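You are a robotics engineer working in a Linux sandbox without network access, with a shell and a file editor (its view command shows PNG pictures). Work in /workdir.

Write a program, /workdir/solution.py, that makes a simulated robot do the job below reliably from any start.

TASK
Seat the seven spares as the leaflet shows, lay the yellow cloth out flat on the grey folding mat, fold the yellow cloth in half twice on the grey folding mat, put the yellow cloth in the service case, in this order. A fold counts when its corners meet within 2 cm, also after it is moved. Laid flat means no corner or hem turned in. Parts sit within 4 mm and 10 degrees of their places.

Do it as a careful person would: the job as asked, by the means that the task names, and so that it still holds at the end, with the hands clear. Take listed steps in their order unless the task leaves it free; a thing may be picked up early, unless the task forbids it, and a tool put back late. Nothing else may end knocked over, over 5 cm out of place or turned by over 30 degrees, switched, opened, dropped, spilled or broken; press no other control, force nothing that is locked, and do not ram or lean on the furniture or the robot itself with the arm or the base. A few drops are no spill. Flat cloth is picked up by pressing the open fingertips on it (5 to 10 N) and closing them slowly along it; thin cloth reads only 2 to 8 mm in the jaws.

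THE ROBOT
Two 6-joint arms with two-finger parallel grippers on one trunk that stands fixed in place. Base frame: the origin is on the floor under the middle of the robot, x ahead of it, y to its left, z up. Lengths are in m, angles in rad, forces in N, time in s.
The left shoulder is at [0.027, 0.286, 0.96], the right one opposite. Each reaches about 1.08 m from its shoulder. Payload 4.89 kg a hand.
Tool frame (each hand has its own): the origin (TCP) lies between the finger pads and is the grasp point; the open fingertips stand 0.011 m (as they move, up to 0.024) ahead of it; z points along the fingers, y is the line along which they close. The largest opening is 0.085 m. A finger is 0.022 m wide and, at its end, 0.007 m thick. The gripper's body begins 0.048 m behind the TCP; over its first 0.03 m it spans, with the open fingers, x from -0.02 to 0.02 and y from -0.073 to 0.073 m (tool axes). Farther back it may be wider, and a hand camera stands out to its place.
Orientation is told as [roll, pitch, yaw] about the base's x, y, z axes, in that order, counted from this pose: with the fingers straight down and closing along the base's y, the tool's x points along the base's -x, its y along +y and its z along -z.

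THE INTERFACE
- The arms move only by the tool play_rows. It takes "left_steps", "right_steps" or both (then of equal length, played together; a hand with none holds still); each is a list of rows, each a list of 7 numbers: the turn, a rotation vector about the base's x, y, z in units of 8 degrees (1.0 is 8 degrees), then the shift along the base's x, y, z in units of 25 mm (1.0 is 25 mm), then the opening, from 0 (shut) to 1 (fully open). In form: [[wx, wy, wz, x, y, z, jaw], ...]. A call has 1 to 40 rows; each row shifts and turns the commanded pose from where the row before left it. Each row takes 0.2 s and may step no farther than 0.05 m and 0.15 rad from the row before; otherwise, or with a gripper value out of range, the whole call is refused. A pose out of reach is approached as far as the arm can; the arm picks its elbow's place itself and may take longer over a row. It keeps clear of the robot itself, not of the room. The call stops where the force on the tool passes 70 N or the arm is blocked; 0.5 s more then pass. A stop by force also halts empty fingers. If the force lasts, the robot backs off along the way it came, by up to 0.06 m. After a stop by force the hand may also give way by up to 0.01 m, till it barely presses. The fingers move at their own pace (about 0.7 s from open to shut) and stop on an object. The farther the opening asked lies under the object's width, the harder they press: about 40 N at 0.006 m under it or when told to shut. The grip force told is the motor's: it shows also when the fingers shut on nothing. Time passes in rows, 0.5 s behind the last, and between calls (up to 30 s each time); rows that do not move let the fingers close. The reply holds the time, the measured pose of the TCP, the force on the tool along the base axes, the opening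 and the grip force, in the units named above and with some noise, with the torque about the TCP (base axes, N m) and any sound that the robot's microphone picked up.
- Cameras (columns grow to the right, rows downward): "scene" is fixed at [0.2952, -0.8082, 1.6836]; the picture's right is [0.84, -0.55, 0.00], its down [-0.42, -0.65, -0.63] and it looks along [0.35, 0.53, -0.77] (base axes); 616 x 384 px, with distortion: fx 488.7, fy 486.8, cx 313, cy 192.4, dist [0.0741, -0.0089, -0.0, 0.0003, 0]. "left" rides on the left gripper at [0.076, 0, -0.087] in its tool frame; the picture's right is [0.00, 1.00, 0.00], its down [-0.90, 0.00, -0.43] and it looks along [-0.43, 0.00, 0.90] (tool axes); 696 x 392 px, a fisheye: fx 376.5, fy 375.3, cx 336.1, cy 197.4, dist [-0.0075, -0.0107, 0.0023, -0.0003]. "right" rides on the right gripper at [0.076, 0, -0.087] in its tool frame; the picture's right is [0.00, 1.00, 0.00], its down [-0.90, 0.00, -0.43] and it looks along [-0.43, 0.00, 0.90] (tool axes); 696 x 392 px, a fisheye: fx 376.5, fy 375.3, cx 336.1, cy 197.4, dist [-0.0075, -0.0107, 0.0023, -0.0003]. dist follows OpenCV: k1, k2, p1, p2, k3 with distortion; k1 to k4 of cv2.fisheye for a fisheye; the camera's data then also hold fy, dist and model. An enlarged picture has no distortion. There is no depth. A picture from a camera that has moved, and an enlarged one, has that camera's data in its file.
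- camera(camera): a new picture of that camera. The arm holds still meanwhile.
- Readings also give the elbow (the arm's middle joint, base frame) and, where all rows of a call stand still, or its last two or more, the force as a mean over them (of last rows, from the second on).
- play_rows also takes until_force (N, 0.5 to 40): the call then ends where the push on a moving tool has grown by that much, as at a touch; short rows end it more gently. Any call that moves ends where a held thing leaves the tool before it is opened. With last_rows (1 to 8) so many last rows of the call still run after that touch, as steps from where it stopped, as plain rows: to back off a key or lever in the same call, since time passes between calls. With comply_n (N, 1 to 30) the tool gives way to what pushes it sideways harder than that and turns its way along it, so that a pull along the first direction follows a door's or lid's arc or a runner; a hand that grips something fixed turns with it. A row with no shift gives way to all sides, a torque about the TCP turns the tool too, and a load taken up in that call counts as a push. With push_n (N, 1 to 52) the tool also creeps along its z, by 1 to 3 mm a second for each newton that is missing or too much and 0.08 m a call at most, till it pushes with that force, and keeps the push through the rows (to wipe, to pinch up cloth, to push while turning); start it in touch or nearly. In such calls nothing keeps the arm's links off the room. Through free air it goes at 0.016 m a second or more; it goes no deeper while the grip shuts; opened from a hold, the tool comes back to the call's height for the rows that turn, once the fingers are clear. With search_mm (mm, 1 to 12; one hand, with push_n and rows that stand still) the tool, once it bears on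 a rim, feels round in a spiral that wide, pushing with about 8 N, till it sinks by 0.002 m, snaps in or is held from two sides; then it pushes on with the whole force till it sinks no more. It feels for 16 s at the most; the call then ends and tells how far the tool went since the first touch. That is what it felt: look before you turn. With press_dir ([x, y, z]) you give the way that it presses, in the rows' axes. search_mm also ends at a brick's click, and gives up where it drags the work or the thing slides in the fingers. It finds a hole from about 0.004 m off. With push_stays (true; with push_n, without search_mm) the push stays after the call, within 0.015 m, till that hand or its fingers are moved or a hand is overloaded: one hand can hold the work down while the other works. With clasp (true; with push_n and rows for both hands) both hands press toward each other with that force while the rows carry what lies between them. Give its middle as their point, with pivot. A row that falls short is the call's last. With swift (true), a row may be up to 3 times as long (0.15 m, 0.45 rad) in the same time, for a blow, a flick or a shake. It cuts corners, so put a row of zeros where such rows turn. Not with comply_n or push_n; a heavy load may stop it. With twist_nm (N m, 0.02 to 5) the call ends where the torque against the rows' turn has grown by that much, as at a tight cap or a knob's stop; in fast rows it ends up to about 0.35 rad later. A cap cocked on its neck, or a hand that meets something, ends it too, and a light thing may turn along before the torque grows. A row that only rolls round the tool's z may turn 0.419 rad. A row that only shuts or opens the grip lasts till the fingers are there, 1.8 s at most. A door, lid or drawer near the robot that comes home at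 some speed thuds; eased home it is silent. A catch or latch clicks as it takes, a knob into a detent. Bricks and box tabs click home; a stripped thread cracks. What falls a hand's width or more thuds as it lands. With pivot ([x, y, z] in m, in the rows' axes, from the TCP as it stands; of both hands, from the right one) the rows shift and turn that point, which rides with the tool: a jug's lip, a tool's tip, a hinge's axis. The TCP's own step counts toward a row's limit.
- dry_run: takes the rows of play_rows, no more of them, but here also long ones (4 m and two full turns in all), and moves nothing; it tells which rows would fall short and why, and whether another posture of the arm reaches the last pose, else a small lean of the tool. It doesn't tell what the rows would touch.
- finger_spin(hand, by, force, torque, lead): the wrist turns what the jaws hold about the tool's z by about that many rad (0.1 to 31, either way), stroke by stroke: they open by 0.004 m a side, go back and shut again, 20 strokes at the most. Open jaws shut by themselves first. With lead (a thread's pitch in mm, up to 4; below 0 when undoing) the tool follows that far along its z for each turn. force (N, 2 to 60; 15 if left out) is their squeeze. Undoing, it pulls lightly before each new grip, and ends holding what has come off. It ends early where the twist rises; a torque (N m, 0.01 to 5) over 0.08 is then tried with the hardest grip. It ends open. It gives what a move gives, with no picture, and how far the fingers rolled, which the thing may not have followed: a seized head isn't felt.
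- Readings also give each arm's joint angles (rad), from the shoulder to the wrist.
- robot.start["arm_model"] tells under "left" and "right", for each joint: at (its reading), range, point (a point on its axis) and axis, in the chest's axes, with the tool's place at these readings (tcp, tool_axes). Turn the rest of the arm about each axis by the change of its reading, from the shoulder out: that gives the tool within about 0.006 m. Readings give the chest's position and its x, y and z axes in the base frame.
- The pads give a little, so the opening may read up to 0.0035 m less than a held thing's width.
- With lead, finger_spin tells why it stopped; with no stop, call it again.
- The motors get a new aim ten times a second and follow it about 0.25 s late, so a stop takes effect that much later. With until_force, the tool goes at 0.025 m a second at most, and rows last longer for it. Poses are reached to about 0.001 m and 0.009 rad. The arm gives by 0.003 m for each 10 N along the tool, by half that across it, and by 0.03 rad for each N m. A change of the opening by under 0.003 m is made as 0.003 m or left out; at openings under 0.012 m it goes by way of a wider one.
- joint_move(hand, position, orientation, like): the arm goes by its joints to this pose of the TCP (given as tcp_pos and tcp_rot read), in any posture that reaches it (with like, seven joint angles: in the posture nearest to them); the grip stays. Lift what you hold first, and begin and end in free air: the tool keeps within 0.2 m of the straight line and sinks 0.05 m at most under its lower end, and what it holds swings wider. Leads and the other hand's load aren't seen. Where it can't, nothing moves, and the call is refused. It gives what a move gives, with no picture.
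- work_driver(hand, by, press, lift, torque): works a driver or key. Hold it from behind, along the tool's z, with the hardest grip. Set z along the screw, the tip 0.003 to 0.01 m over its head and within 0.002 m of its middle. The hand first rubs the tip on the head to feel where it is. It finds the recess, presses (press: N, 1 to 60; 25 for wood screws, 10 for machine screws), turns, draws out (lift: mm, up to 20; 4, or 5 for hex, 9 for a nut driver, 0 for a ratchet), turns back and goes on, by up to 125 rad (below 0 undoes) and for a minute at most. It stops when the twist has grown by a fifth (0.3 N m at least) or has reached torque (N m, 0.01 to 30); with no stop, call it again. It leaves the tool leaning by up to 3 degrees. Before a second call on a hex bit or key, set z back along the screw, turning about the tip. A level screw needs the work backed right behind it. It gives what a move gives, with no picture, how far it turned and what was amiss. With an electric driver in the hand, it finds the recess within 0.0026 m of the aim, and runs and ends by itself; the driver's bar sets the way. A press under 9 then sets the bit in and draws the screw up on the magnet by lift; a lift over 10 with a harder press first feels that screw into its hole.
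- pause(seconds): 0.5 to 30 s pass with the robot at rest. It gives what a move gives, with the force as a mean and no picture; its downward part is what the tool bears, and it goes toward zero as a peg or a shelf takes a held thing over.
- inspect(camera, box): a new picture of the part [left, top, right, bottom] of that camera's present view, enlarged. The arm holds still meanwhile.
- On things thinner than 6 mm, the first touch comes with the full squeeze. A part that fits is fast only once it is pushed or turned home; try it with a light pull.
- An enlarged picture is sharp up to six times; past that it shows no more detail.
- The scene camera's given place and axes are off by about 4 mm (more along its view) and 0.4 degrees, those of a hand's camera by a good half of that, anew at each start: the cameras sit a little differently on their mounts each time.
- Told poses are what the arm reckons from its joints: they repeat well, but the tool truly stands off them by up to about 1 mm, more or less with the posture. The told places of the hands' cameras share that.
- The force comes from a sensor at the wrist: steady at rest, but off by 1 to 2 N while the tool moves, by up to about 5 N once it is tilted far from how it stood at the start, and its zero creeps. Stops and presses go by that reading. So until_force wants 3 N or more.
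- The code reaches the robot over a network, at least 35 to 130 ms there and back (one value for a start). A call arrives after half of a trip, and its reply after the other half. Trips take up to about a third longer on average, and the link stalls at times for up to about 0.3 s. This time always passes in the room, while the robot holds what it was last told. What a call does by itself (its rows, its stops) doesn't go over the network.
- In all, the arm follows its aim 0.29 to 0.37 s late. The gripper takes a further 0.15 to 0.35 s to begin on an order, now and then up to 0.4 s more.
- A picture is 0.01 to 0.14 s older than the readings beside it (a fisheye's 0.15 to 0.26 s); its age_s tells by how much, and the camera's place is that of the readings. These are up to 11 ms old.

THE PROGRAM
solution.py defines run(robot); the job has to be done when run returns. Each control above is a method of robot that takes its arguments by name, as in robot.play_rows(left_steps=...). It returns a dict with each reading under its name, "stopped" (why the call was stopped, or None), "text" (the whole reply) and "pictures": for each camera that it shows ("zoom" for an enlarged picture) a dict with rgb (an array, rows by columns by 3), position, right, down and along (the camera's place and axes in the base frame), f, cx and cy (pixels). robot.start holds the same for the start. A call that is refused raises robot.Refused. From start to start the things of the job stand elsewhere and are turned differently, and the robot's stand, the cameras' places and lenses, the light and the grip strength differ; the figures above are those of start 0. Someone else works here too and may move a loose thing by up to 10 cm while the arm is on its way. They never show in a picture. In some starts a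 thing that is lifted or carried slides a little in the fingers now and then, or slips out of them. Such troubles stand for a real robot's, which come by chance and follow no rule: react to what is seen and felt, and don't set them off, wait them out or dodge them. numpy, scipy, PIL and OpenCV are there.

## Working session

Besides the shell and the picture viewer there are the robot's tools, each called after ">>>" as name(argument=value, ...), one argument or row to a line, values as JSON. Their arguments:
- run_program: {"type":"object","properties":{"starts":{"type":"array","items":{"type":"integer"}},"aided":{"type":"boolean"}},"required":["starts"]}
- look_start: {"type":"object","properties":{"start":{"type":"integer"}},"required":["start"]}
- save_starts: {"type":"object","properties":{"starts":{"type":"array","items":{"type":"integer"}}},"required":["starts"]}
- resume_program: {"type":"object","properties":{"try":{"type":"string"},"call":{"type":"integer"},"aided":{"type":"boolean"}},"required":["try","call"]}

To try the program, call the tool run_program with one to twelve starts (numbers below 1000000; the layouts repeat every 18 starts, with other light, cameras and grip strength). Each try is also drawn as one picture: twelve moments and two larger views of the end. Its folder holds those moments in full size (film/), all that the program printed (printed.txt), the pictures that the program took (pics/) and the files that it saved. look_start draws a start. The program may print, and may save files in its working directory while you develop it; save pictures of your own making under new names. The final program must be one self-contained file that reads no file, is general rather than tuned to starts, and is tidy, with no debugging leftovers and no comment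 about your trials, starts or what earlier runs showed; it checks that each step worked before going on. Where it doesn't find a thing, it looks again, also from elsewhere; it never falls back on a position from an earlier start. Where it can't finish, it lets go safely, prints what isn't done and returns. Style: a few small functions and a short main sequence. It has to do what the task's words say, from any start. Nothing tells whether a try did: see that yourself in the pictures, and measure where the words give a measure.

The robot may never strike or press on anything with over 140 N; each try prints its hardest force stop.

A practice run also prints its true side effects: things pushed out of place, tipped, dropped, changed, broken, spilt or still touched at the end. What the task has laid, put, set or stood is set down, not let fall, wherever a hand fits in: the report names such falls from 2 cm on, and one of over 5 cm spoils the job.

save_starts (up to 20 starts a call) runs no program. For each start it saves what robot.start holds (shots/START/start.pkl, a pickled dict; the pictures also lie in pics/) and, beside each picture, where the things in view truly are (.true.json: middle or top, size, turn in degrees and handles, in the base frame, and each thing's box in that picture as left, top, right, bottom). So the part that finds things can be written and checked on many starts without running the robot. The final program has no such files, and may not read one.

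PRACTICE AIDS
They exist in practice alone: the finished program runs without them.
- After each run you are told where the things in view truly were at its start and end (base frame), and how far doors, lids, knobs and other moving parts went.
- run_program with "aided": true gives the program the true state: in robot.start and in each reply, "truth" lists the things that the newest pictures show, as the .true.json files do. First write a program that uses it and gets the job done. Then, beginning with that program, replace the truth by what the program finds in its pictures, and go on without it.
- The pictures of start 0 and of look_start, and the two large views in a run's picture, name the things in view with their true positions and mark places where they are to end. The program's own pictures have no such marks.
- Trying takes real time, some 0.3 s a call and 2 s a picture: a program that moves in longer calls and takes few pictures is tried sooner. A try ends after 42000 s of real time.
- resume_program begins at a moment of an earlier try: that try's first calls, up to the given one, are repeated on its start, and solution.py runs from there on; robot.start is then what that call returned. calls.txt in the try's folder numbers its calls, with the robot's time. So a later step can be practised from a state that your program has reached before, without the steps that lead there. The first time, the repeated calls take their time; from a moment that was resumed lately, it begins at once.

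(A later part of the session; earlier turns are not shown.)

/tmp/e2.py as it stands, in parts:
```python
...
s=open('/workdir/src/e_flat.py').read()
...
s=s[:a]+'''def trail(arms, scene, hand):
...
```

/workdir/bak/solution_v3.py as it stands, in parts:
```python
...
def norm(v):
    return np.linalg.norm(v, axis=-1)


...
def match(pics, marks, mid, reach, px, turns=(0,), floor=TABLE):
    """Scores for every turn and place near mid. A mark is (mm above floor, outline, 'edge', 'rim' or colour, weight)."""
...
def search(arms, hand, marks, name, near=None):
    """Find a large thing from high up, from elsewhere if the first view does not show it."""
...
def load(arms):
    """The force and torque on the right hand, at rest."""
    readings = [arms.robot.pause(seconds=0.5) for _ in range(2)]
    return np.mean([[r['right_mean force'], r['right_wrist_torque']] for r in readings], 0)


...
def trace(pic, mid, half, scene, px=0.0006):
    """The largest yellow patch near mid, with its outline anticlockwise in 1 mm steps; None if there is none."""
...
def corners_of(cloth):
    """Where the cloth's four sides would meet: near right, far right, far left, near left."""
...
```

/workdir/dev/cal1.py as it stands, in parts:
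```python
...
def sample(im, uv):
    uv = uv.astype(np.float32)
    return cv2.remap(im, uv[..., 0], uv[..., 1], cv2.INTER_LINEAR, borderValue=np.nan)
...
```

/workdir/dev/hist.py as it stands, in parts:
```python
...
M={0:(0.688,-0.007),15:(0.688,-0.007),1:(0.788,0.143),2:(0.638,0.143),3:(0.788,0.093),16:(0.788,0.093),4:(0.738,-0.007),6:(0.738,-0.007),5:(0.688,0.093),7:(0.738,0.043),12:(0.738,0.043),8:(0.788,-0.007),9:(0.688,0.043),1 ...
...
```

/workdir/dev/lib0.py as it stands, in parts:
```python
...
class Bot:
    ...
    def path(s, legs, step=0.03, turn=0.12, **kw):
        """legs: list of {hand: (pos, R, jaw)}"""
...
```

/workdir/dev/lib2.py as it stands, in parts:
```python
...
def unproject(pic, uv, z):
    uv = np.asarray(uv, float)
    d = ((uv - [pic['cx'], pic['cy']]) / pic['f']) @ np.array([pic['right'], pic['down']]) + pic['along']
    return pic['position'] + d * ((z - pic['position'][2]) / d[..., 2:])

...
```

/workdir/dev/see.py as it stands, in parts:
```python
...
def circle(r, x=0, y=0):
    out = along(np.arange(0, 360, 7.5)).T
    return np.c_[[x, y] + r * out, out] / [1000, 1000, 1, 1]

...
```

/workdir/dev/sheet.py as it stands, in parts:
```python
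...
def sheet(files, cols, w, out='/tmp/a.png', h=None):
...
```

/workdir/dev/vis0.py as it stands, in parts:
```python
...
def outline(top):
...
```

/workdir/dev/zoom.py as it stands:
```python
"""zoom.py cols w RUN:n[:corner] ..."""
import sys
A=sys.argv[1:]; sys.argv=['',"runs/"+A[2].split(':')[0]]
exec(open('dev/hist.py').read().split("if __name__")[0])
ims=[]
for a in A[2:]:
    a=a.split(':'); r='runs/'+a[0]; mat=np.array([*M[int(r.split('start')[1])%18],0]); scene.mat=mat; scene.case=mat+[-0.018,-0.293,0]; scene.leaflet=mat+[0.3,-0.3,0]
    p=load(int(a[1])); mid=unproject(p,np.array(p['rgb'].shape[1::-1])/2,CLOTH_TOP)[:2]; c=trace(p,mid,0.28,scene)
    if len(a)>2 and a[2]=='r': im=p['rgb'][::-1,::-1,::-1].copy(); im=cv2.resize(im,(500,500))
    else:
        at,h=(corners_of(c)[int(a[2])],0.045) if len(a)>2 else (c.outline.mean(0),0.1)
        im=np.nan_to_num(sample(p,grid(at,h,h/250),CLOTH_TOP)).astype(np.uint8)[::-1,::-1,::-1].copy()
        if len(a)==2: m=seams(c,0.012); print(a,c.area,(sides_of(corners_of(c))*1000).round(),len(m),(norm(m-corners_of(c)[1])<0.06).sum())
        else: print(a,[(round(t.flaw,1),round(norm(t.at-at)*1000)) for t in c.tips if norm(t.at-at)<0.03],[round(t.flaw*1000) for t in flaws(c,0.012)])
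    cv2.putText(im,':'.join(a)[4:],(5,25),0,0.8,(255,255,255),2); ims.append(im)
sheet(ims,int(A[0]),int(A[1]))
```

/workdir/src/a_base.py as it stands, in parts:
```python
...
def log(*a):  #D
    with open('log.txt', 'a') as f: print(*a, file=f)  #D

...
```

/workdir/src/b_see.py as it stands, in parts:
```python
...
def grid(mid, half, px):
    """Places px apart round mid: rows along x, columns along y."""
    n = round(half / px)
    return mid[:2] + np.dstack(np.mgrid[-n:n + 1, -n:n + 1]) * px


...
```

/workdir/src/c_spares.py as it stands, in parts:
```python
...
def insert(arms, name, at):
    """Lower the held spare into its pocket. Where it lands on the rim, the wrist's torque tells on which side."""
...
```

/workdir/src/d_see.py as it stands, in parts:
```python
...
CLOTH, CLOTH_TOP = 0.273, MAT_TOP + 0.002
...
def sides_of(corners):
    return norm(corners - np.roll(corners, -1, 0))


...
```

```bash
cd /workdir && grep -n "def small" -A8 src/*.py | head -20; cat > dev/f3.py <<'EOF'
import glob,re,numpy as np,sys,pickle
from multiprocessing import Pool
exec(open('bak/solution_v3.py').read())
rows=[]
for f in sorted(glob.glob('runs/14[4-9]_*/log.txt')+glob.glob('runs/15[0-9]_*/log.txt')+glob.glob('runs/16*/log.txt'),key=lambda f:int(f.split('start')[1].split('/')[0])%18):
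    if int(f[5:8])<int(sys.argv[1]): continue
    C=None; st={}; w=[]
    for l in open(f):
        m=re.match(r'   cloth (\d+) (\w+) area (\S+) \S+ (\[.*)',l)
        if m:
            C=np.array(eval(m[4])); n=(int(m[1]),m[2])
            if st and 'first' not in st: st['first']=(n,C)
        m=re.search(r'faces(\d+) .*w=(\S+)',l)
        if m: sl=int(m[1])
        if l.startswith('FOLD1'): st={'1':C,'n1':n}
        if l.startswith('FOLD2') and st:
            rows.append(dict(dir=f[:-8],n1=st['n1'],C1=st['1'],C2=C,n2=n,first=st['first'],sl=sl,ok=l.split()[1]))
        if l.startswith('STOW ') and st: rows[-1].update(C3=C,n3=n)
def getcloth(d,n):
    pic,tr,mid=pickle.load(open('%s/sv_%03d_%s.pkl'%(d,*n),'rb'))
    mat,leaf,case,_=pickle.load(open(d+'/scene.pkl','rb'))
    if not hasattr(pic['rgb'],'ndim') or pic['rgb'].ndim<3: pic['rgb']=cv2.imdecode(pic['rgb'],1)
    scene=SimpleNamespace(mat=mat,brink=mat[0]-0.218,case=case,leaflet=leaf,filled=7,loose=[])
    return trace(pic,mid,0.28,scene),scene
def job(r):
    c,scene=getcloth(r['dir'],r['n1']); K=corners_of(c); C1=r['C1']; o=np.argsort(C1[:,0]); near,far=o[:2],o[2:]
    C=r['first'][1]; d=(C[near].mean(0)-C[far].mean(0))*1000
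    T=[min(c.tips,key=lambda t:norm(t.at-k)).at for k in K[:2]]
    f=lambda a:np.round(np.array(a)*1000).astype(int).tolist()
    return '%-13s L%-2d sl%2d fit %+3.0f left %+3.0f tips %+3.0f true %+3.0f | near %s far %s | hang %s | dx %+4.0f dy %+3.0f  top %s'%(r['dir'][5:],int(r['dir'].split('start')[1])%18,r['sl'],(K[1,1]-K[0,1])*1e3,(K[2,1]-K[3,1])*1e3,(T[1][1]-T[0][1])*1e3,(C1[far].mean(0)-C1[near].mean(0))[1]*1e3,f(C1[near,:2]-K[0]),f(C1[far,:2]-K[1]),f(scene.brink-K[[0,3],0]),d[0],d[1],f(C[near]-np.r_[K[1],0.743]))
if __name__=='__main__':
    with Pool(8) as p: print('\n'.join(p.map(job,rows)))
EOF
python3 dev/f3.py 144
```

```text
src/a_base.py:14:def small(p): return dict(p, rgb=p['rgb'].round().clip(0, 255).astype(np.uint8))  #D
src/a_base.py-15-def log(*a):  #D
src/a_base.py-16-    with open('log.txt', 'a') as f: print(*a, file=f)  #D
src/a_base.py-17-
src/a_base.py-18-HANDS = ('left', 'right')
src/a_base.py-19-ARM_ROOT = {'left': np.array([0.06, 0.42, 0.96]), 'right': np.array([0.06, -0.42, 0.96])}
src/a_base.py-20-OPEN = 0.085
src/a_base.py-21-TABLE = 0.74
src/a_base.py-22-
147_start162  L0  sl45 fit  +1 left  -1 tips  -0 true  +0 | near [[0, 3], [3, 3]] far [[-7, 2], [-2, 2]] | hang [19, 18] | dx   +7 dy  +2  top [[4, 3, 1], [-1, 2, 7]]
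144_start145  L1  sl60 fit  -2 left  -0 tips  -4 true  -0 | near [[0, 0], [1, 1]] far [[-5, 4], [-2, 2]] | hang [18, 18] | dx   +3 dy  -1  top [[2, 0, 5], [-1, 4, 16]]
147_start163  L1  sl60 fit  -2 left  -2 tips  -2 true  -1 | near [[4, 4], [5, 5]] far [[-3, 7], [0, 5]] | hang [17, 16] | dx   +2 dy  +0  top [[12, 8, 6], [2, 6, 9]]
156_start1    L1  sl60 fit  -0 left  +0 tips  -3 true  -2 | near [[2, 3], [4, 4]] far [[-3, 3], [-2, 1]] | hang [18, 17] | dx   +4 dy  +2  top [[4, 5, 10], [-2, 4, 9]]
147_start164  L2  sl35 fit  -3 left  -3 tips  -2 true  -2 | near [[0, 3], [0, 1]] far [[-3, 6], [-2, 2]] | hang [18, 19] | dx   +8 dy  +1  top [[0, 4, 4], [4, 3, 0]]
156_start2    L2  sl40 fit  +0 left  +3 tips  +1 true  +8 | near [[1, 1], [2, 2]] far [[-16, 16], [-1, 2]] | hang [16, 17] | dx  +17 dy  -5  top [[3, 1, 6], [5, 3, 0]]
152_start20   L2  sl40 fit  +0 left  +0 tips  +1 true  +1 | near [[3, 0], [6, 3]] far [[-3, 2], [0, 4]] | hang [18, 16] | dx  +10 dy  +0  top [[4, 1, 6], [3, 4, 4]]
144_start147  L3  sl60 fit  +1 left  +1 tips  -1 true  +1 | near [[3, 5], [3, 4]] far [[-3, 5], [0, 4]] | hang [17, 19] | dx   +1 dy  +1  top [[0, 4, 11], [2, 5, 9]]
147_start165  L3  sl60 fit  -0 left  -0 tips  +3 true  +3 | near [[3, 4], [7, 2]] far [[-4, 5], [1, 7]] | hang [20, 19] | dx   -1 dy  -3  top [[2, 6, 3], [-4, 3, 8]]
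156_start3    L3  sl60 fit  +0 left  -0 tips  -1 true  +2 | near [[1, 3], [6, 5]] far [[-3, 4], [-1, 7]] | hang [20, 19] | dx   +1 dy  -1  top [[4, 4, 7], [-4, 6, 7]]
144_start148  L4  sl60 fit  +1 left  +2 tips  -0 true  +1 | near [[-1, 2], [0, 5]] far [[-2, 1], [0, 6]] | hang [15, 20] | dx   +0 dy  -1  top [[-2, 2, 8], [1, 4, 4]]
144_start149  L5  sl45 fit  +1 left  -1 tips  -2 true  -7 | near [[0, 7], [6, 31]] far [[-9, 3], [-6, 19]] | hang [13, 18] | dx  -13 dy  +6  top [[-8, 8, 6], [-28, 25, 26]]
147_start168  L6  sl60 fit  -4 left  -2 tips  -2 true  -1 | near [[1, 2], [6, 3]] far [[-1, 4], [1, 7]] | hang [21, 18] | dx   -1 dy  -2  top [[4, 4, 9], [-5, 5, 12]]
156_start6    L6  sl60 fit  -4 left  -3 tips  -3 true  -2 | near [[0, 3], [2, 0]] far [[-4, 3], [0, 5]] | hang [19, 18] | dx   -1 dy  -4  top [[-1, 2, 5], [-4, -2, 5]]
144_start151  L7  sl60 fit  -4 left  -0 tips  -0 true  +2 | near [[2, -1], [3, 1]] far [[-3, 6], [3, 7]] | hang [16, 17] | dx   -8 dy  -9  top [[-4, -2, 7], [-10, -2, 7]]
144_start152  L8  sl60 fit  -1 left  +2 tips  +4 true  +6 | near [[-1, 0], [4, 0]] far [[-5, 6], [0, 5]] | hang [19, 17] | dx   -1 dy  -6  top [[4, 1, 8], [-7, -1, 9]]
147_start170  L8  sl60 fit  +1 left  +4 tips  +6 true  +4 | near [[2, 3], [8, 3]] far [[-5, 4], [1, 7]] | hang [18, 15] | dx   +0 dy  -4  top [[4, 3, 3], [-4, 3, 11]]
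156_start9    L9  sl52 fit  -2 left  -1 tips  +0 true  +0 | near [[1, 1], [4, 3]] far [[-1, 4], [1, 5]] | hang [19, 18] | dx   -1 dy  -2  top [[3, 3, 3], [-3, 3, 6]]
147_start172  L10 sl45 fit  -2 left  +1 tips  -1 true  +0 | near [[2, 2], [6, 3]] far [[-5, 5], [1, 4]] | hang [21, 16] | dx   +2 dy  -2  top [[2, 2, 8], [-3, 2, 9]]
147_start173  L11 sl45 fit  -0 left  +1 tips  -1 true  -4 | near [[3, 2], [14, 15]] far [[-3, 2], [-3, 7]] | hang [17, 18] | dx   -6 dy  +4  top [[-5, 1, 13], [-11, 15, 9]]
147_start174  L12 sl60 fit  +0 left  +0 tips  -1 true  +1 | near [[0, 1], [1, 2]] far [[-1, 1], [-1, 3]] | hang [18, 18] | dx   +4 dy  +0  top [[3, 2, 6], [3, 3, 5]]
144_start157  L13 sl60 fit  +0 left  +1 tips  +2 true  +3 | near [[-2, 3], [5, 6]] far [[-4, 6], [0, 9]] | hang [16, 16] | dx   +0 dy  -3  top [[4, 4, 3], [-6, 7, 10]]
147_start175  L13 sl60 fit  -0 left  -2 tips  +1 true  +0 | near [[0, 2], [6, 5]] far [[-3, 2], [0, 5]] | hang [19, 18] | dx   +1 dy  +1  top [[4, 3, 6], [-4, 5, 12]]
156_start211  L13 sl60 fit  -0 left  -1 tips  -2 true  -4 | near [[0, 4], [6, 8]] far [[-2, 3], [0, 2]] | hang [20, 18] | dx   +4 dy  +4  top [[7, 5, 2], [-1, 8, 10]]
144_start158  L14 sl45 fit  -1 left  -1 tips  -5 true  -3 | near [[0, 4], [1, 3]] far [[-2, 1], [-2, 2]] | hang [13, 16] | dx   +4 dy  +5  top [[-9, 4, 12], [5, 7, 20]]
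147_start176  L14 sl45 fit  -1 left  +0 tips  +2 true  -3 | near [[2, 2], [5, 13]] far [[-3, 7], [-1, 4]] | hang [18, 18] | dx   +0 dy  +2  top [[3, 4, 12], [-6, 11, 11]]
152_start32   L14 sl48 fit  +0 left  +1 tips  -0 true  -1 | near [[0, 3], [5, 7]] far [[-1, 4], [-1, 3]] | hang [19, 16] | dx   +5 dy  +2  top [[8, 4, 4], [-2, 7, 5]]
156_start14   L14 sl48 fit  -1 left  -1 tips  +0 true  -2 | near [[-1, 3], [2, 6]] far [[-2, 4], [-2, 3]] | hang [18, 19] | dx   +4 dy  +1  top [[6, 3, 5], [0, 4, 7]]
144_start160  L16 sl60 fit  -1 left  -1 tips  -0 true  +1 | near [[2, 1], [5, 2]] far [[-4, 3], [0, 4]] | hang [20, 18] | dx   +2 dy  -2  top [[4, 2, 6], [-2, 2, 8]]
156_start214  L16 sl60 fit  -1 left  -2 tips  -5 true  -2 | near [[0, 5], [2, 3]] far [[-8, 3], [0, 6]] | hang [17, 16] | dx   +1 dy  +0  top [[3, 6, 8], [-1, 4, 8]]
147_start179  L17 sl 5 fit  -1 left  +1 tips  -1 true  +0 | near [[-1, 5], [1, 4]] far [[-21, 7], [-9, 4]] | hang [4, 8] | dx -261 dy  +0  top [[-280, 12, 8], [-286, 2, 9]]
147_start179  L17 sl 5 fit  -1 left  +1 tips  -1 true  +0 | near [[-1, 5], [1, 4]] far [[-21, 7], [-9, 4]] | hang [4, 8] | dx -261 dy  +0  top [[-280, 12, 8], [-286, 2, 9]]
152_start53   L17 sl28 fit  -1 left  -0 tips  -1 true  -2 | near [[3, 2], [3, 4]] far [[-2, 3], [0, 2]] | hang [14, 15] | dx   +9 dy  +5  top [[2, 5, 9], [4, 7, 7]]
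151_start17   L17 sl25 fit  -3 left  -3 tips  -3 true  -1 | near [[1, 2], [6, 6]] far [[-8, 6], [-5, 3]] | hang [18, 17] | dx   +9 dy  +3  top [[9, 3, 2], [-13, 7, 19]]
152_start179  L17 sl28 fit  -1 left  -1 tips  -4 true  -6 | near [[2, 10], [3, 8]] far [[-6, 5], [-2, 3]] | hang [16, 17] | dx  +16 dy  +8  top [[9, 11, 0], [1, 7, 9]]
151_start71   L17 sl25 fit  -1 left  +1 tips  -0 true  -0 | near [[2, 5], [2, 6]] far [[-7, 8], [1, 4]] | hang [14, 14] | dx   +7 dy  +0  top [[-3, 4, 6], [6, 6, 1]]
151_start179  L17 sl25 fit  -0 left  +1 tips  -1 true  +8 | near [[2, 4], [5, 2]] far [[-18, 15], [-12, 6]] | hang [13, 16] | dx -261 dy  -4  top [[-282, 4, -11], [-280, 10, -8]]
156_start35   L17 sl28 fit  -1 left  -1 tips  +0 true  -3 | near [[1, 3], [3, 7]] far [[-2, 3], [1, 2]] | hang [15, 16] | dx   +8 dy  +2  top [[5, 2, 0], [2, 6, 3]]
152_start161  L17 sl28 fit  -2 left  -0 tips  +0 true  +1 | near [[1, 1], [7, 2]] far [[-3, 4], [-2, 6]] | hang [16, 17] | dx   +4 dy  -7  top [[4, -1, 5], [-6, 0, 4]]
151_start89   L17 sl25 fit +16 left  +1 tips +18 true  -0 | near [[-4, 36], [10, 7]] far [[-18, 4], [-5, 8]] | hang [14, 18] | dx  +46 dy  +9  top [[29, 48, 6], [-1, 11, 13]]
151_start125  L17 sl25 fit  -0 left  -1 tips  -3 true  +2 | near [[4, 4], [6, 5]] far [[-11, 10], [-1, 2]] | hang [17, 19] | dx  +33 dy +12  top [[22, 8, 5], [2, 2, 9]]
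156_start233  L17 sl28 fit  -3 left  -2 tips  -0 true  -6 | near [[-2, -1], [8, 12]] far [[-3, 2], [-2, 3]] | hang [15, 18] | dx   +4 dy  +5  top [[6, 0, 6], [-9, 14, 5]]
151_start143  L17 sl25 fit  -1 left  -1 tips  -1 true  -2 | near [[2, 3], [4, 4]] far [[-7, 4], [-5, 2]] | hang [18, 19] | dx -272 dy  +7  top [[-287, 8, -4], [-282, 6, -8]]
151_start143  L17 sl25 fit  -1 left  -1 tips  -1 true  -2 | near [[2, 3], [4, 4]] far [[-7, 4], [-5, 2]] | hang [18, 19] | dx -272 dy  +7  top [[-287, 8, -4], [-282, 6, -8]]
151_start107  L17 sl25 fit  -2 left  -3 tips  -5 true  -1 | near [[-3, 4], [-2, 6]] far [[-3, 10], [0, 4]] | hang [16, 21] | dx   +6 dy  -1  top [[9, 5, 8], [-2, 5, 11]]
156_start17   L17 sl28 fit  -2 left  -2 tips  -2 true  -0 | near [[2, 5], [4, 5]] far [[-4, 7], [-4, 4]] | hang [18, 16] | dx  +11 dy  -1  top [[3, 4, 11], [3, 5, 9]]
151_start215  L17 sl25 fit  -3 left  -2 tips  -5 true  -4 | near [[1, 4], [2, 6]] far [[-3, 4], [-1, 5]] | hang [19, 18] | dx  +10 dy  +4  top [[0, 5, 13], [10, 8, 12]]
```

```bash
cd /workdir && cat > dev/f4.py <<'EOF'
"""corner history of the last folds in final-build runs"""
import sys,glob
R=sys.argv[1:]; sys.argv=['',R[0]]
exec(open('dev/hist.py').read().split("if __name__")[0])
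def one(d):
    global r
    r=d; mat=np.array([*M[int(r.split('start')[1])%18],0]); scene.mat=mat; scene.case=mat+[-0.018,-0.293,0]; scene.leaflet=mat+[0.3,-0.3,0]; scene.brink=mat[0]-0.218
    ns=sorted(int(f.split('/')[-1].split('_')[0]) for f in glob.glob(r+'/pics/*_zoom.json'))[::-1]; out=[]
    for n in ns[:30]:
        p=load(n)
        if p['position'][2]<1.15: continue
        mid=unproject(p,np.array(p['rgb'].shape[1::-1])/2,CLOTH_TOP)[:2]; c=trace(p,mid,0.28,scene)
        if not c: continue
        if c.area>0.8: break
        K=corners_of(c); out.append('   %4d area %.3f K %s sides %s'%(n,c.area,((K-[scene.brink,mat[1]])*1000).round().astype(int).tolist(),(sides_of(K)*1000).round()))
    return d+' L%d\n'%(int(r.split('start')[1])%18)+'\n'.join(out[::-1])
with Pool(8) as pool: print('\n'.join(pool.map(one,R)))
EOF
python3 dev/f4.py runs/157_*
```

```text
runs/157_start198 L0
    393 area 0.527 K [[-19, -113], [262, -115], [261, 26], [-19, 25]] sides [281. 141. 280. 139.]
    408 area 0.269 K [[124, -116], [266, -117], [269, 28], [131, 25]] sides [142. 145. 138. 141.]
    428 area 0.258 K [[76, -358], [214, -353], [210, -212], [72, -221]] sides [138. 141. 137. 137.]
runs/157_start199 L1
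    444 area 0.511 K [[-16, -148], [262, -149], [261, -11], [-17, -10]] sides [278. 137. 277. 137.]
    456 area 0.259 K [[125, -150], [265, -149], [263, -10], [126, -12]] sides [140. 140. 137. 138.]
    476 area 0.251 K [[76, -370], [211, -362], [204, -227], [66, -233]] sides [135. 135. 138. 138.]
runs/157_start200 L2
    443 area 0.507 K [[-19, -152], [256, -151], [257, -14], [-18, -14]] sides [275. 137. 275. 138.]
    460 area 0.257 K [[123, -152], [262, -150], [259, -11], [120, -15]] sides [139. 139. 139. 137.]
    480 area 0.255 K [[71, -358], [212, -364], [215, -228], [75, -224]] sides [141. 136. 140. 134.]
runs/157_start201 L3
    510 area 0.526 K [[-23, -145], [259, -145], [258, -5], [-22, -6]] sides [282. 140. 280. 139.]
    522 area 0.265 K [[129, -146], [267, -145], [269, -2], [129, -5]] sides [138. 143. 140. 141.]
    542 area 0.252 K [[69, -361], [210, -360], [208, -227], [72, -226]] sides [141. 133. 137. 136.]
runs/157_start202 L4
    434 area 0.516 K [[-20, -118], [260, -120], [257, 17], [-20, 21]] sides [281. 137. 277. 138.]
    446 area 0.265 K [[123, -120], [266, -120], [265, 21], [126, 19]] sides [143. 141. 139. 139.]
    466 area 0.264 K [[70, -362], [216, -349], [210, -210], [72, -224]] sides [146. 140. 139. 138.]
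runs/157_start203 L5
    494 area 0.521 K [[-18, -147], [263, -148], [262, -8], [-16, -8]] sides [281. 140. 278. 139.]
    508 area 0.266 K [[126, -149], [269, -150], [266, -7], [130, -9]] sides [143. 144. 135. 140.]
    520 area 0.264 K [[126, -148], [268, -150], [267, -6], [131, -9]] sides [142. 145. 136. 140.]
    540 area 0.251 K [[72, -363], [211, -371], [217, -237], [81, -228]] sides [139. 134. 137. 135.]
runs/157_start224 L8
    436 area 0.521 K [[-18, -116], [268, -116], [261, 22], [-16, 23]] sides [286. 138. 277. 139.]
    448 area 0.265 K [[134, -117], [276, -114], [272, 30], [134, 21]] sides [142. 144. 139. 138.]
    468 area 0.253 K [[60, -360], [204, -367], [211, -229], [75, -226]] sides [144. 138. 136. 135.]
runs/157_start229 L13
   1219 area 0.518 K [[-20, -149], [260, -149], [258, -11], [-20, -11]] sides [280. 139. 278. 139.]
   1230 area 0.262 K [[127, -152], [265, -148], [267, -9], [127, -11]] sides [139. 139. 139. 141.]
   1249 area 0.242 K [[84, -370], [216, -350], [205, -223], [66, -234]] sides [133. 127. 139. 137.]
runs/157_start230 L14
    572 area 0.506 K [[-12, -155], [263, -156], [262, -19], [-14, -18]] sides [276. 138. 275. 137.]
    587 area 0.249 K [[141, -158], [269, -155], [270, -17], [132, -18]] sides [128. 139. 138. 140.]
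    607 area 0.240 K [[85, -357], [208, -359], [212, -224], [71, -220]] sides [124. 135. 141. 137.]
runs/157_start231 L15
    689 area 0.524 K [[-22, -116], [263, -122], [258, 19], [-20, 21]] sides [285. 141. 279. 137.]
    702 area 0.266 K [[133, -124], [273, -124], [269, 23], [132, 17]] sides [140. 147. 138. 141.]
    722 area 0.260 K [[61, -357], [201, -357], [203, -215], [63, -221]] sides [140. 141. 140. 136.]
runs/157_start232 L16
    395 area 0.516 K [[-15, -142], [266, -146], [263, -8], [-13, -3]] sides [280. 138. 276. 139.]
    407 area 0.264 K [[132, -146], [272, -145], [273, -3], [134, -6]] sides [140. 142. 139. 139.]
    428 area 0.261 K [[66, -357], [210, -355], [210, -221], [71, -219]] sides [144. 134. 140. 138.]
runs/157_start251 L17
    438 area 0.511 K [[-15, -151], [261, -150], [260, -13], [-17, -14]] sides [277. 138. 277. 137.]
    458 area 0.256 K [[132, -154], [270, -150], [267, -11], [131, -15]] sides [138. 139. 136. 138.]
    478 area 0.256 K [[64, -357], [205, -369], [216, -234], [79, -220]] sides [141. 135. 137. 137.]
    488 area 0.259 K [[82, -379], [219, -373], [220, -234], [80, -238]] sides [137. 139. 140. 141.]
```

```bash
cd /workdir && ls runs/157_start224 runs/157_start224/film; cat runs/157_start224/printed.txt; python3 dev/zoom.py 3 500 157_start224:436:1 157_start224:448 157_start224:468 157_start231:689:1 157_start231:702 157_start231:722
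```

```text
runs/157_start224:
calls.txt
film
film.png
pics
printed.txt
solution.py

runs/157_start224/film:
00_0s.png
01_45s.png
02_75s.png
03_111s.png
04_142s.png
05_198s.png
06_247s.png
07_346s.png
08_427s.png
09_590s.png
10_704s.png
11_791s.png
Done: the spares are seated and the folded cloth is in the case.
['157_start224', '436', '1'] [(np.float64(2.4), 10)] [19]
['157_start224', '448'] 0.2648102911981028 [142. 144. 139. 138.] 0 0
['157_start224', '468'] 0.2531736797910066 [144. 138. 136. 135.] 0 0
['157_start231', '689', '1'] [(np.float64(0.8), 6)] []
['157_start231', '702'] 0.26606325264052044 [140. 147. 138. 141.] 0 0
['157_start231', '722'] 0.2599034098148583 [140. 141. 140. 136.] 0 0
```

View /tmp/a.png

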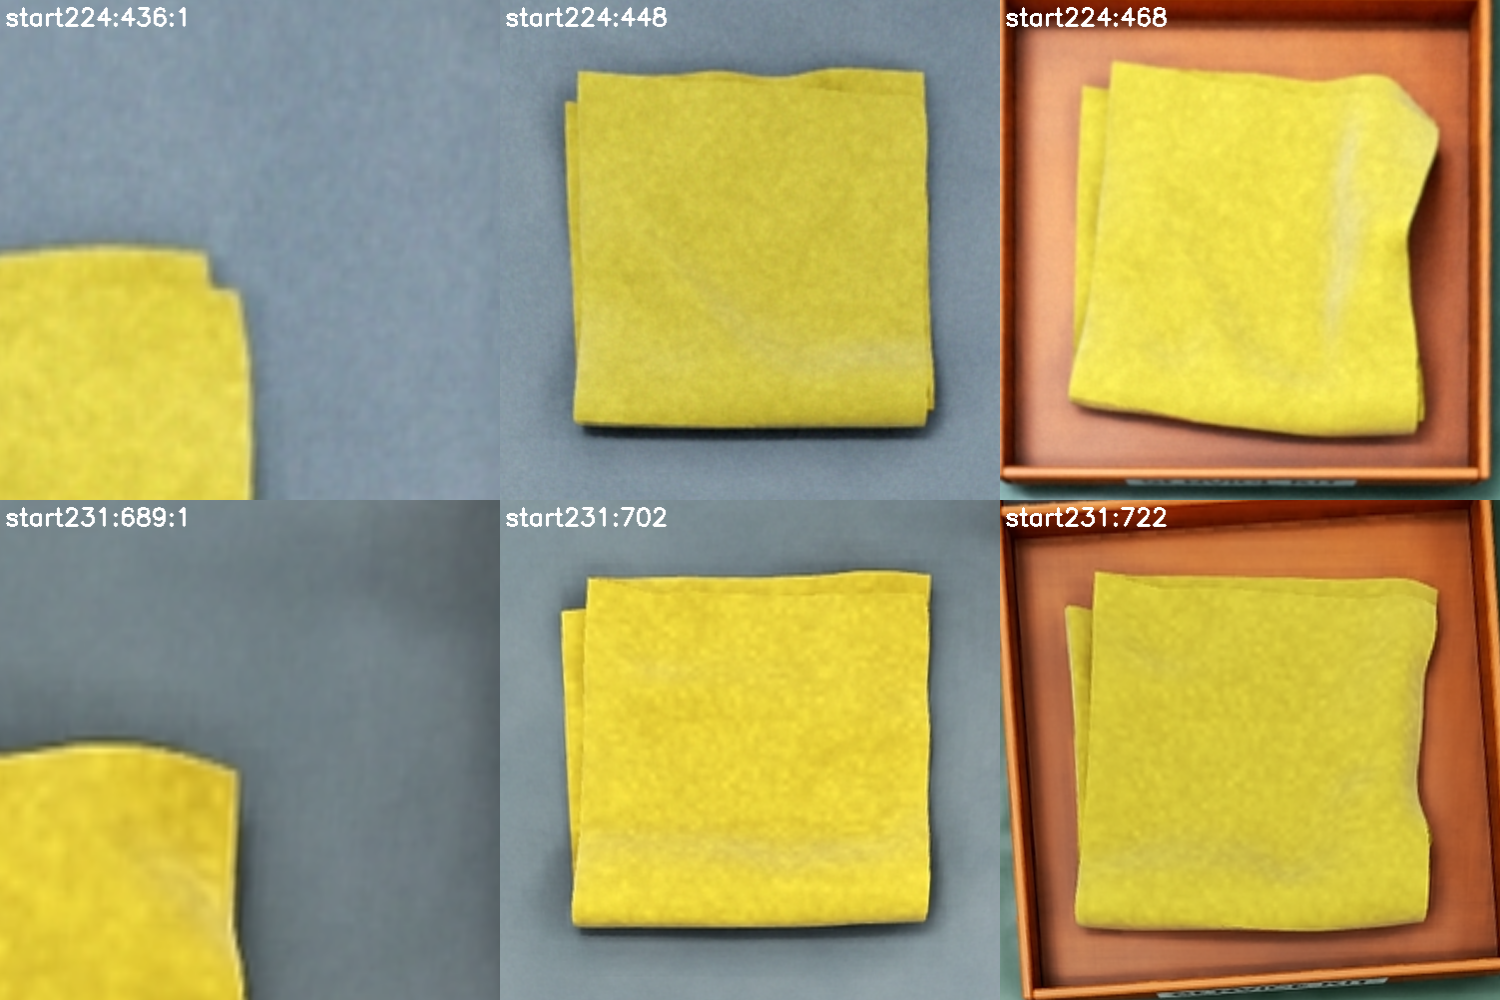

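```bash
cd /workdir && cat > dev/f5.py <<'EOF'
import sys
exec(open('dev/f3.py').read().split('def job')[0].replace("glob.glob('runs/14[4-9]_*/log.txt')","glob.glob('runs/1[34][0-9]_*/log.txt')"))
def job(r):
    try: c,scene=getcloth(r['dir'],r['n1'])
    except Exception as e: return None
    K=corners_of(c); o=np.argsort(r['C1'][:,0])
    T=np.array([min(c.tips,key=lambda t:norm(t.at-k)).at for k in K])
    return dict(r,K=K,T=T,near=o[:2],far=o[2:],brink=scene.brink,L=int(r['dir'].split('start')[1])%18)
with Pool(8) as p: R=[r for r in p.map(job,rows) if r]
pickle.dump(R,open('/tmp/f5.pkl','wb')); print(len(R))
EOF
python3 dev/f5.py 140; cat > /tmp/an.py <<'EOF'
import pickle,numpy as np
np.set_printoptions(precision=1,suppress=True,linewidth=200)
R=pickle.load(open('/tmp/f5.pkl','rb'))
for r in R:
    r['d']=(r['first'][1][r['near']].mean(0)-r['first'][1][r['far']].mean(0))*1000
    if 'C3' in r: r['d3']=(r['C3'][r['near']].mean(0)-r['C3'][r['far']].mean(0))*1000
R=[r for r in R if abs(r['d'][:2]).max()<20 and r['dir'][5:]!='144_start149']
print(len(R),sorted({r['dir'][5:8] for r in R}))
R=[r for r in R if int(r['dir'][5:8])>=144]
K=np.array([r['K'] for r in R])*1000;T=np.array([r['T'] for r in R])*1000;d=np.array([r['d'] for r in R]);sl=np.array([r['sl'] for r in R]);br=np.array([r['brink'] for r in R])*1000
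fit=K[:,1,1]-K[:,0,1];left=K[:,2,1]-K[:,3,1];tip=T[:,1,1]-T[:,0,1];tl=T[:,2,1]-T[:,3,1]
for n,s in dict(fit=fit,zero=0*fit,left=left,tip=tip,tl=tl,both=(fit+left)/2,tips=(tip+tl)/2,lt=(left+tip)/2).items():
    e=d[:,1]-fit+s; print(n,'%.1f %.1f'%(e.mean(),e.std()))
for n,s in dict(fr=K[:,1,0],fl=K[:,2,0],both=K[:,1:3,0].mean(1),tip=T[:,1,0],tips=T[:,1:3,0].mean(1),mid=K[:,:,0].mean(1)*2-br+18,midt=T[:,:,0].mean(1)*2-br+18,half=K[:,1:3,0].mean(1)+0.5*(K[:,[0,3],0].mean(1)-br+18)).items():
    e=d[:,0]-K[:,1,0]+s; A=np.c_[np.ones(len(e)),np.clip(60-sl,0,25)]; c=np.linalg.lstsq(A,e,rcond=None)[0]; print(n,'%.1f %.2f'%tuple(c),'%.1f'%(e-A@c).std(),[ '%.1f'%e[m].mean() for m in (sl>55,(sl>42)&(sl<55),(sl>30)&(sl<42),sl<30)])
e=np.array([r['d3']-r['d'] for r in R if 'd3' in r]); print('stow',e.mean(0),e.std(0))
for nm,m in (('hi',lambda s:s>42),('lo',lambda s:s<42)):
  print(nm)
  for dx in (0,-2,-4,-6,-8,-10):
    row=[]
    for dy in (-2,0,2,4):
        g=[]
        for r in R:
            if 'C3' in r and m(r['sl']):
                C=r['C3']*1000; C[r['near'],:2]+=[dx,dy]; g.append(np.linalg.norm(C[:,None]-C,axis=2).max())
        row.append('%.1f/%.1f'%(np.mean(g),np.mean(np.array(g)**6)**(1/6)))
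    print(dx,row)
EOF
python3 /tmp/an.py
```

```text
47
39 ['144', '147', '151', '152', '156']
fit 0.0 3.5
zero 1.1 3.7
left 0.7 3.1
tip 0.2 2.9
tl 1.9 3.5
both 0.3 3.2
tips 1.0 3.0
lt 0.4 2.8
fr 0.2 0.32 3.7 ['0.6', '1.9', '11.3', '8.4']
fl -0.5 0.34 4.0 ['0.0', '0.6', '8.3', '9.2']
both -0.1 0.33 3.6 ['0.3', '1.3', '9.8', '8.8']
tip -1.0 0.33 4.1 ['-0.6', '0.6', '9.0', '7.9']
tips -0.0 0.29 3.5 ['0.4', '1.0', '8.4', '8.2']
mid -0.1 0.37 3.9 ['0.4', '1.6', '10.4', '10.2']
midt 0.6 0.37 3.8 ['1.2', '2.3', '9.6', '11.3']
half -0.1 0.35 3.7 ['0.4', '1.4', '10.1', '9.5']
stow [ 0.5 -1.2  0.3] [2.6 3.4 2.8]
hi
0 ['14.0/16.5', '13.6/16.3', '13.5/16.3', '13.7/16.7']
-2 ['14.3/16.6', '13.8/16.4', '13.6/16.4', '13.8/16.7']
-4 ['14.9/17.1', '14.4/16.8', '14.2/16.8', '14.3/17.1']
-6 ['15.7/17.8', '15.3/17.5', '15.1/17.4', '15.2/17.7']
-8 ['16.9/18.8', '16.4/18.5', '16.3/18.4', '16.4/18.6']
-10 ['18.1/20.0', '17.8/19.6', '17.6/19.5', '17.7/19.7']
lo
0 ['14.4/16.4', '14.3/16.2', '14.5/16.2', '14.9/16.5']
-2 ['12.6/14.8', '12.5/14.5', '12.7/14.6', '13.2/14.9']
-4 ['11.6/13.5', '11.4/13.2', '11.4/13.2', '11.9/13.4']
-6 ['11.2/12.5', '10.9/12.2', '10.9/12.1', '11.2/12.3']
-8 ['11.2/12.1', '10.8/11.7', '10.7/11.5', '11.0/11.7']
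-10 ['11.6/12.3', '11.2/11.9', '11.1/11.9', '11.3/12.1']
```

```bash
cd /workdir && cat > dev/f6.py <<'EOF'
import sys
sys.argv=['','999']
exec(open('dev/f3.py').read().split('def job')[0])
sys.path.insert(0,'dev'); from sheet import sheet
R=[r for r in pickle.load(open('/tmp/f5.pkl','rb')) if 'C3' in r]
gap=lambda C:np.linalg.norm(C[:,None]-C,axis=2).max()*1000
R.sort(key=lambda r:-gap(r['C3']))
def job(r):
    c,scene=getcloth(r['dir'],r['n3']); at=c.outline.mean(0); h=0.085; K=corners_of(c)
    im=np.nan_to_num(sample(c.pic,grid(at,h,h/200),CLOTH_TOP)).astype(np.uint8)[::-1,::-1,::-1].copy()
    for k,C in enumerate(r['C3']): cv2.circle(im,tuple(int(v) for v in (200-(C[:2]-at)/h*200)[::-1]),3,(0,0,255) if k in r['near'] else (255,0,0),-1)
    cv2.putText(im,'%s %.0f/%.0f'%(r['dir'][5:].replace('_start',':'),gap(r['C3']),gap(r['C3'][:,:2])),(50,200),0,0.8,(0,0,0),2)
    cv2.putText(im,str(((r['C3'][:,2]-r['C3'][:,2].min())*1000).round().astype(int)[np.r_[r['far'],r['near']]]),(50,240),0,0.8,(0,0,0),2)
    cv2.putText(im,str([round(norm(c.outline-k).min()*1000) for k in K[1:3]]),(50,280),0,0.8,(0,0,0),2)
    return im
with Pool(8) as p: ims=p.map(job,R[:20])
sheet(ims,5,390)
EOF
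python3 dev/f6.py
```

```text
(no output)
```

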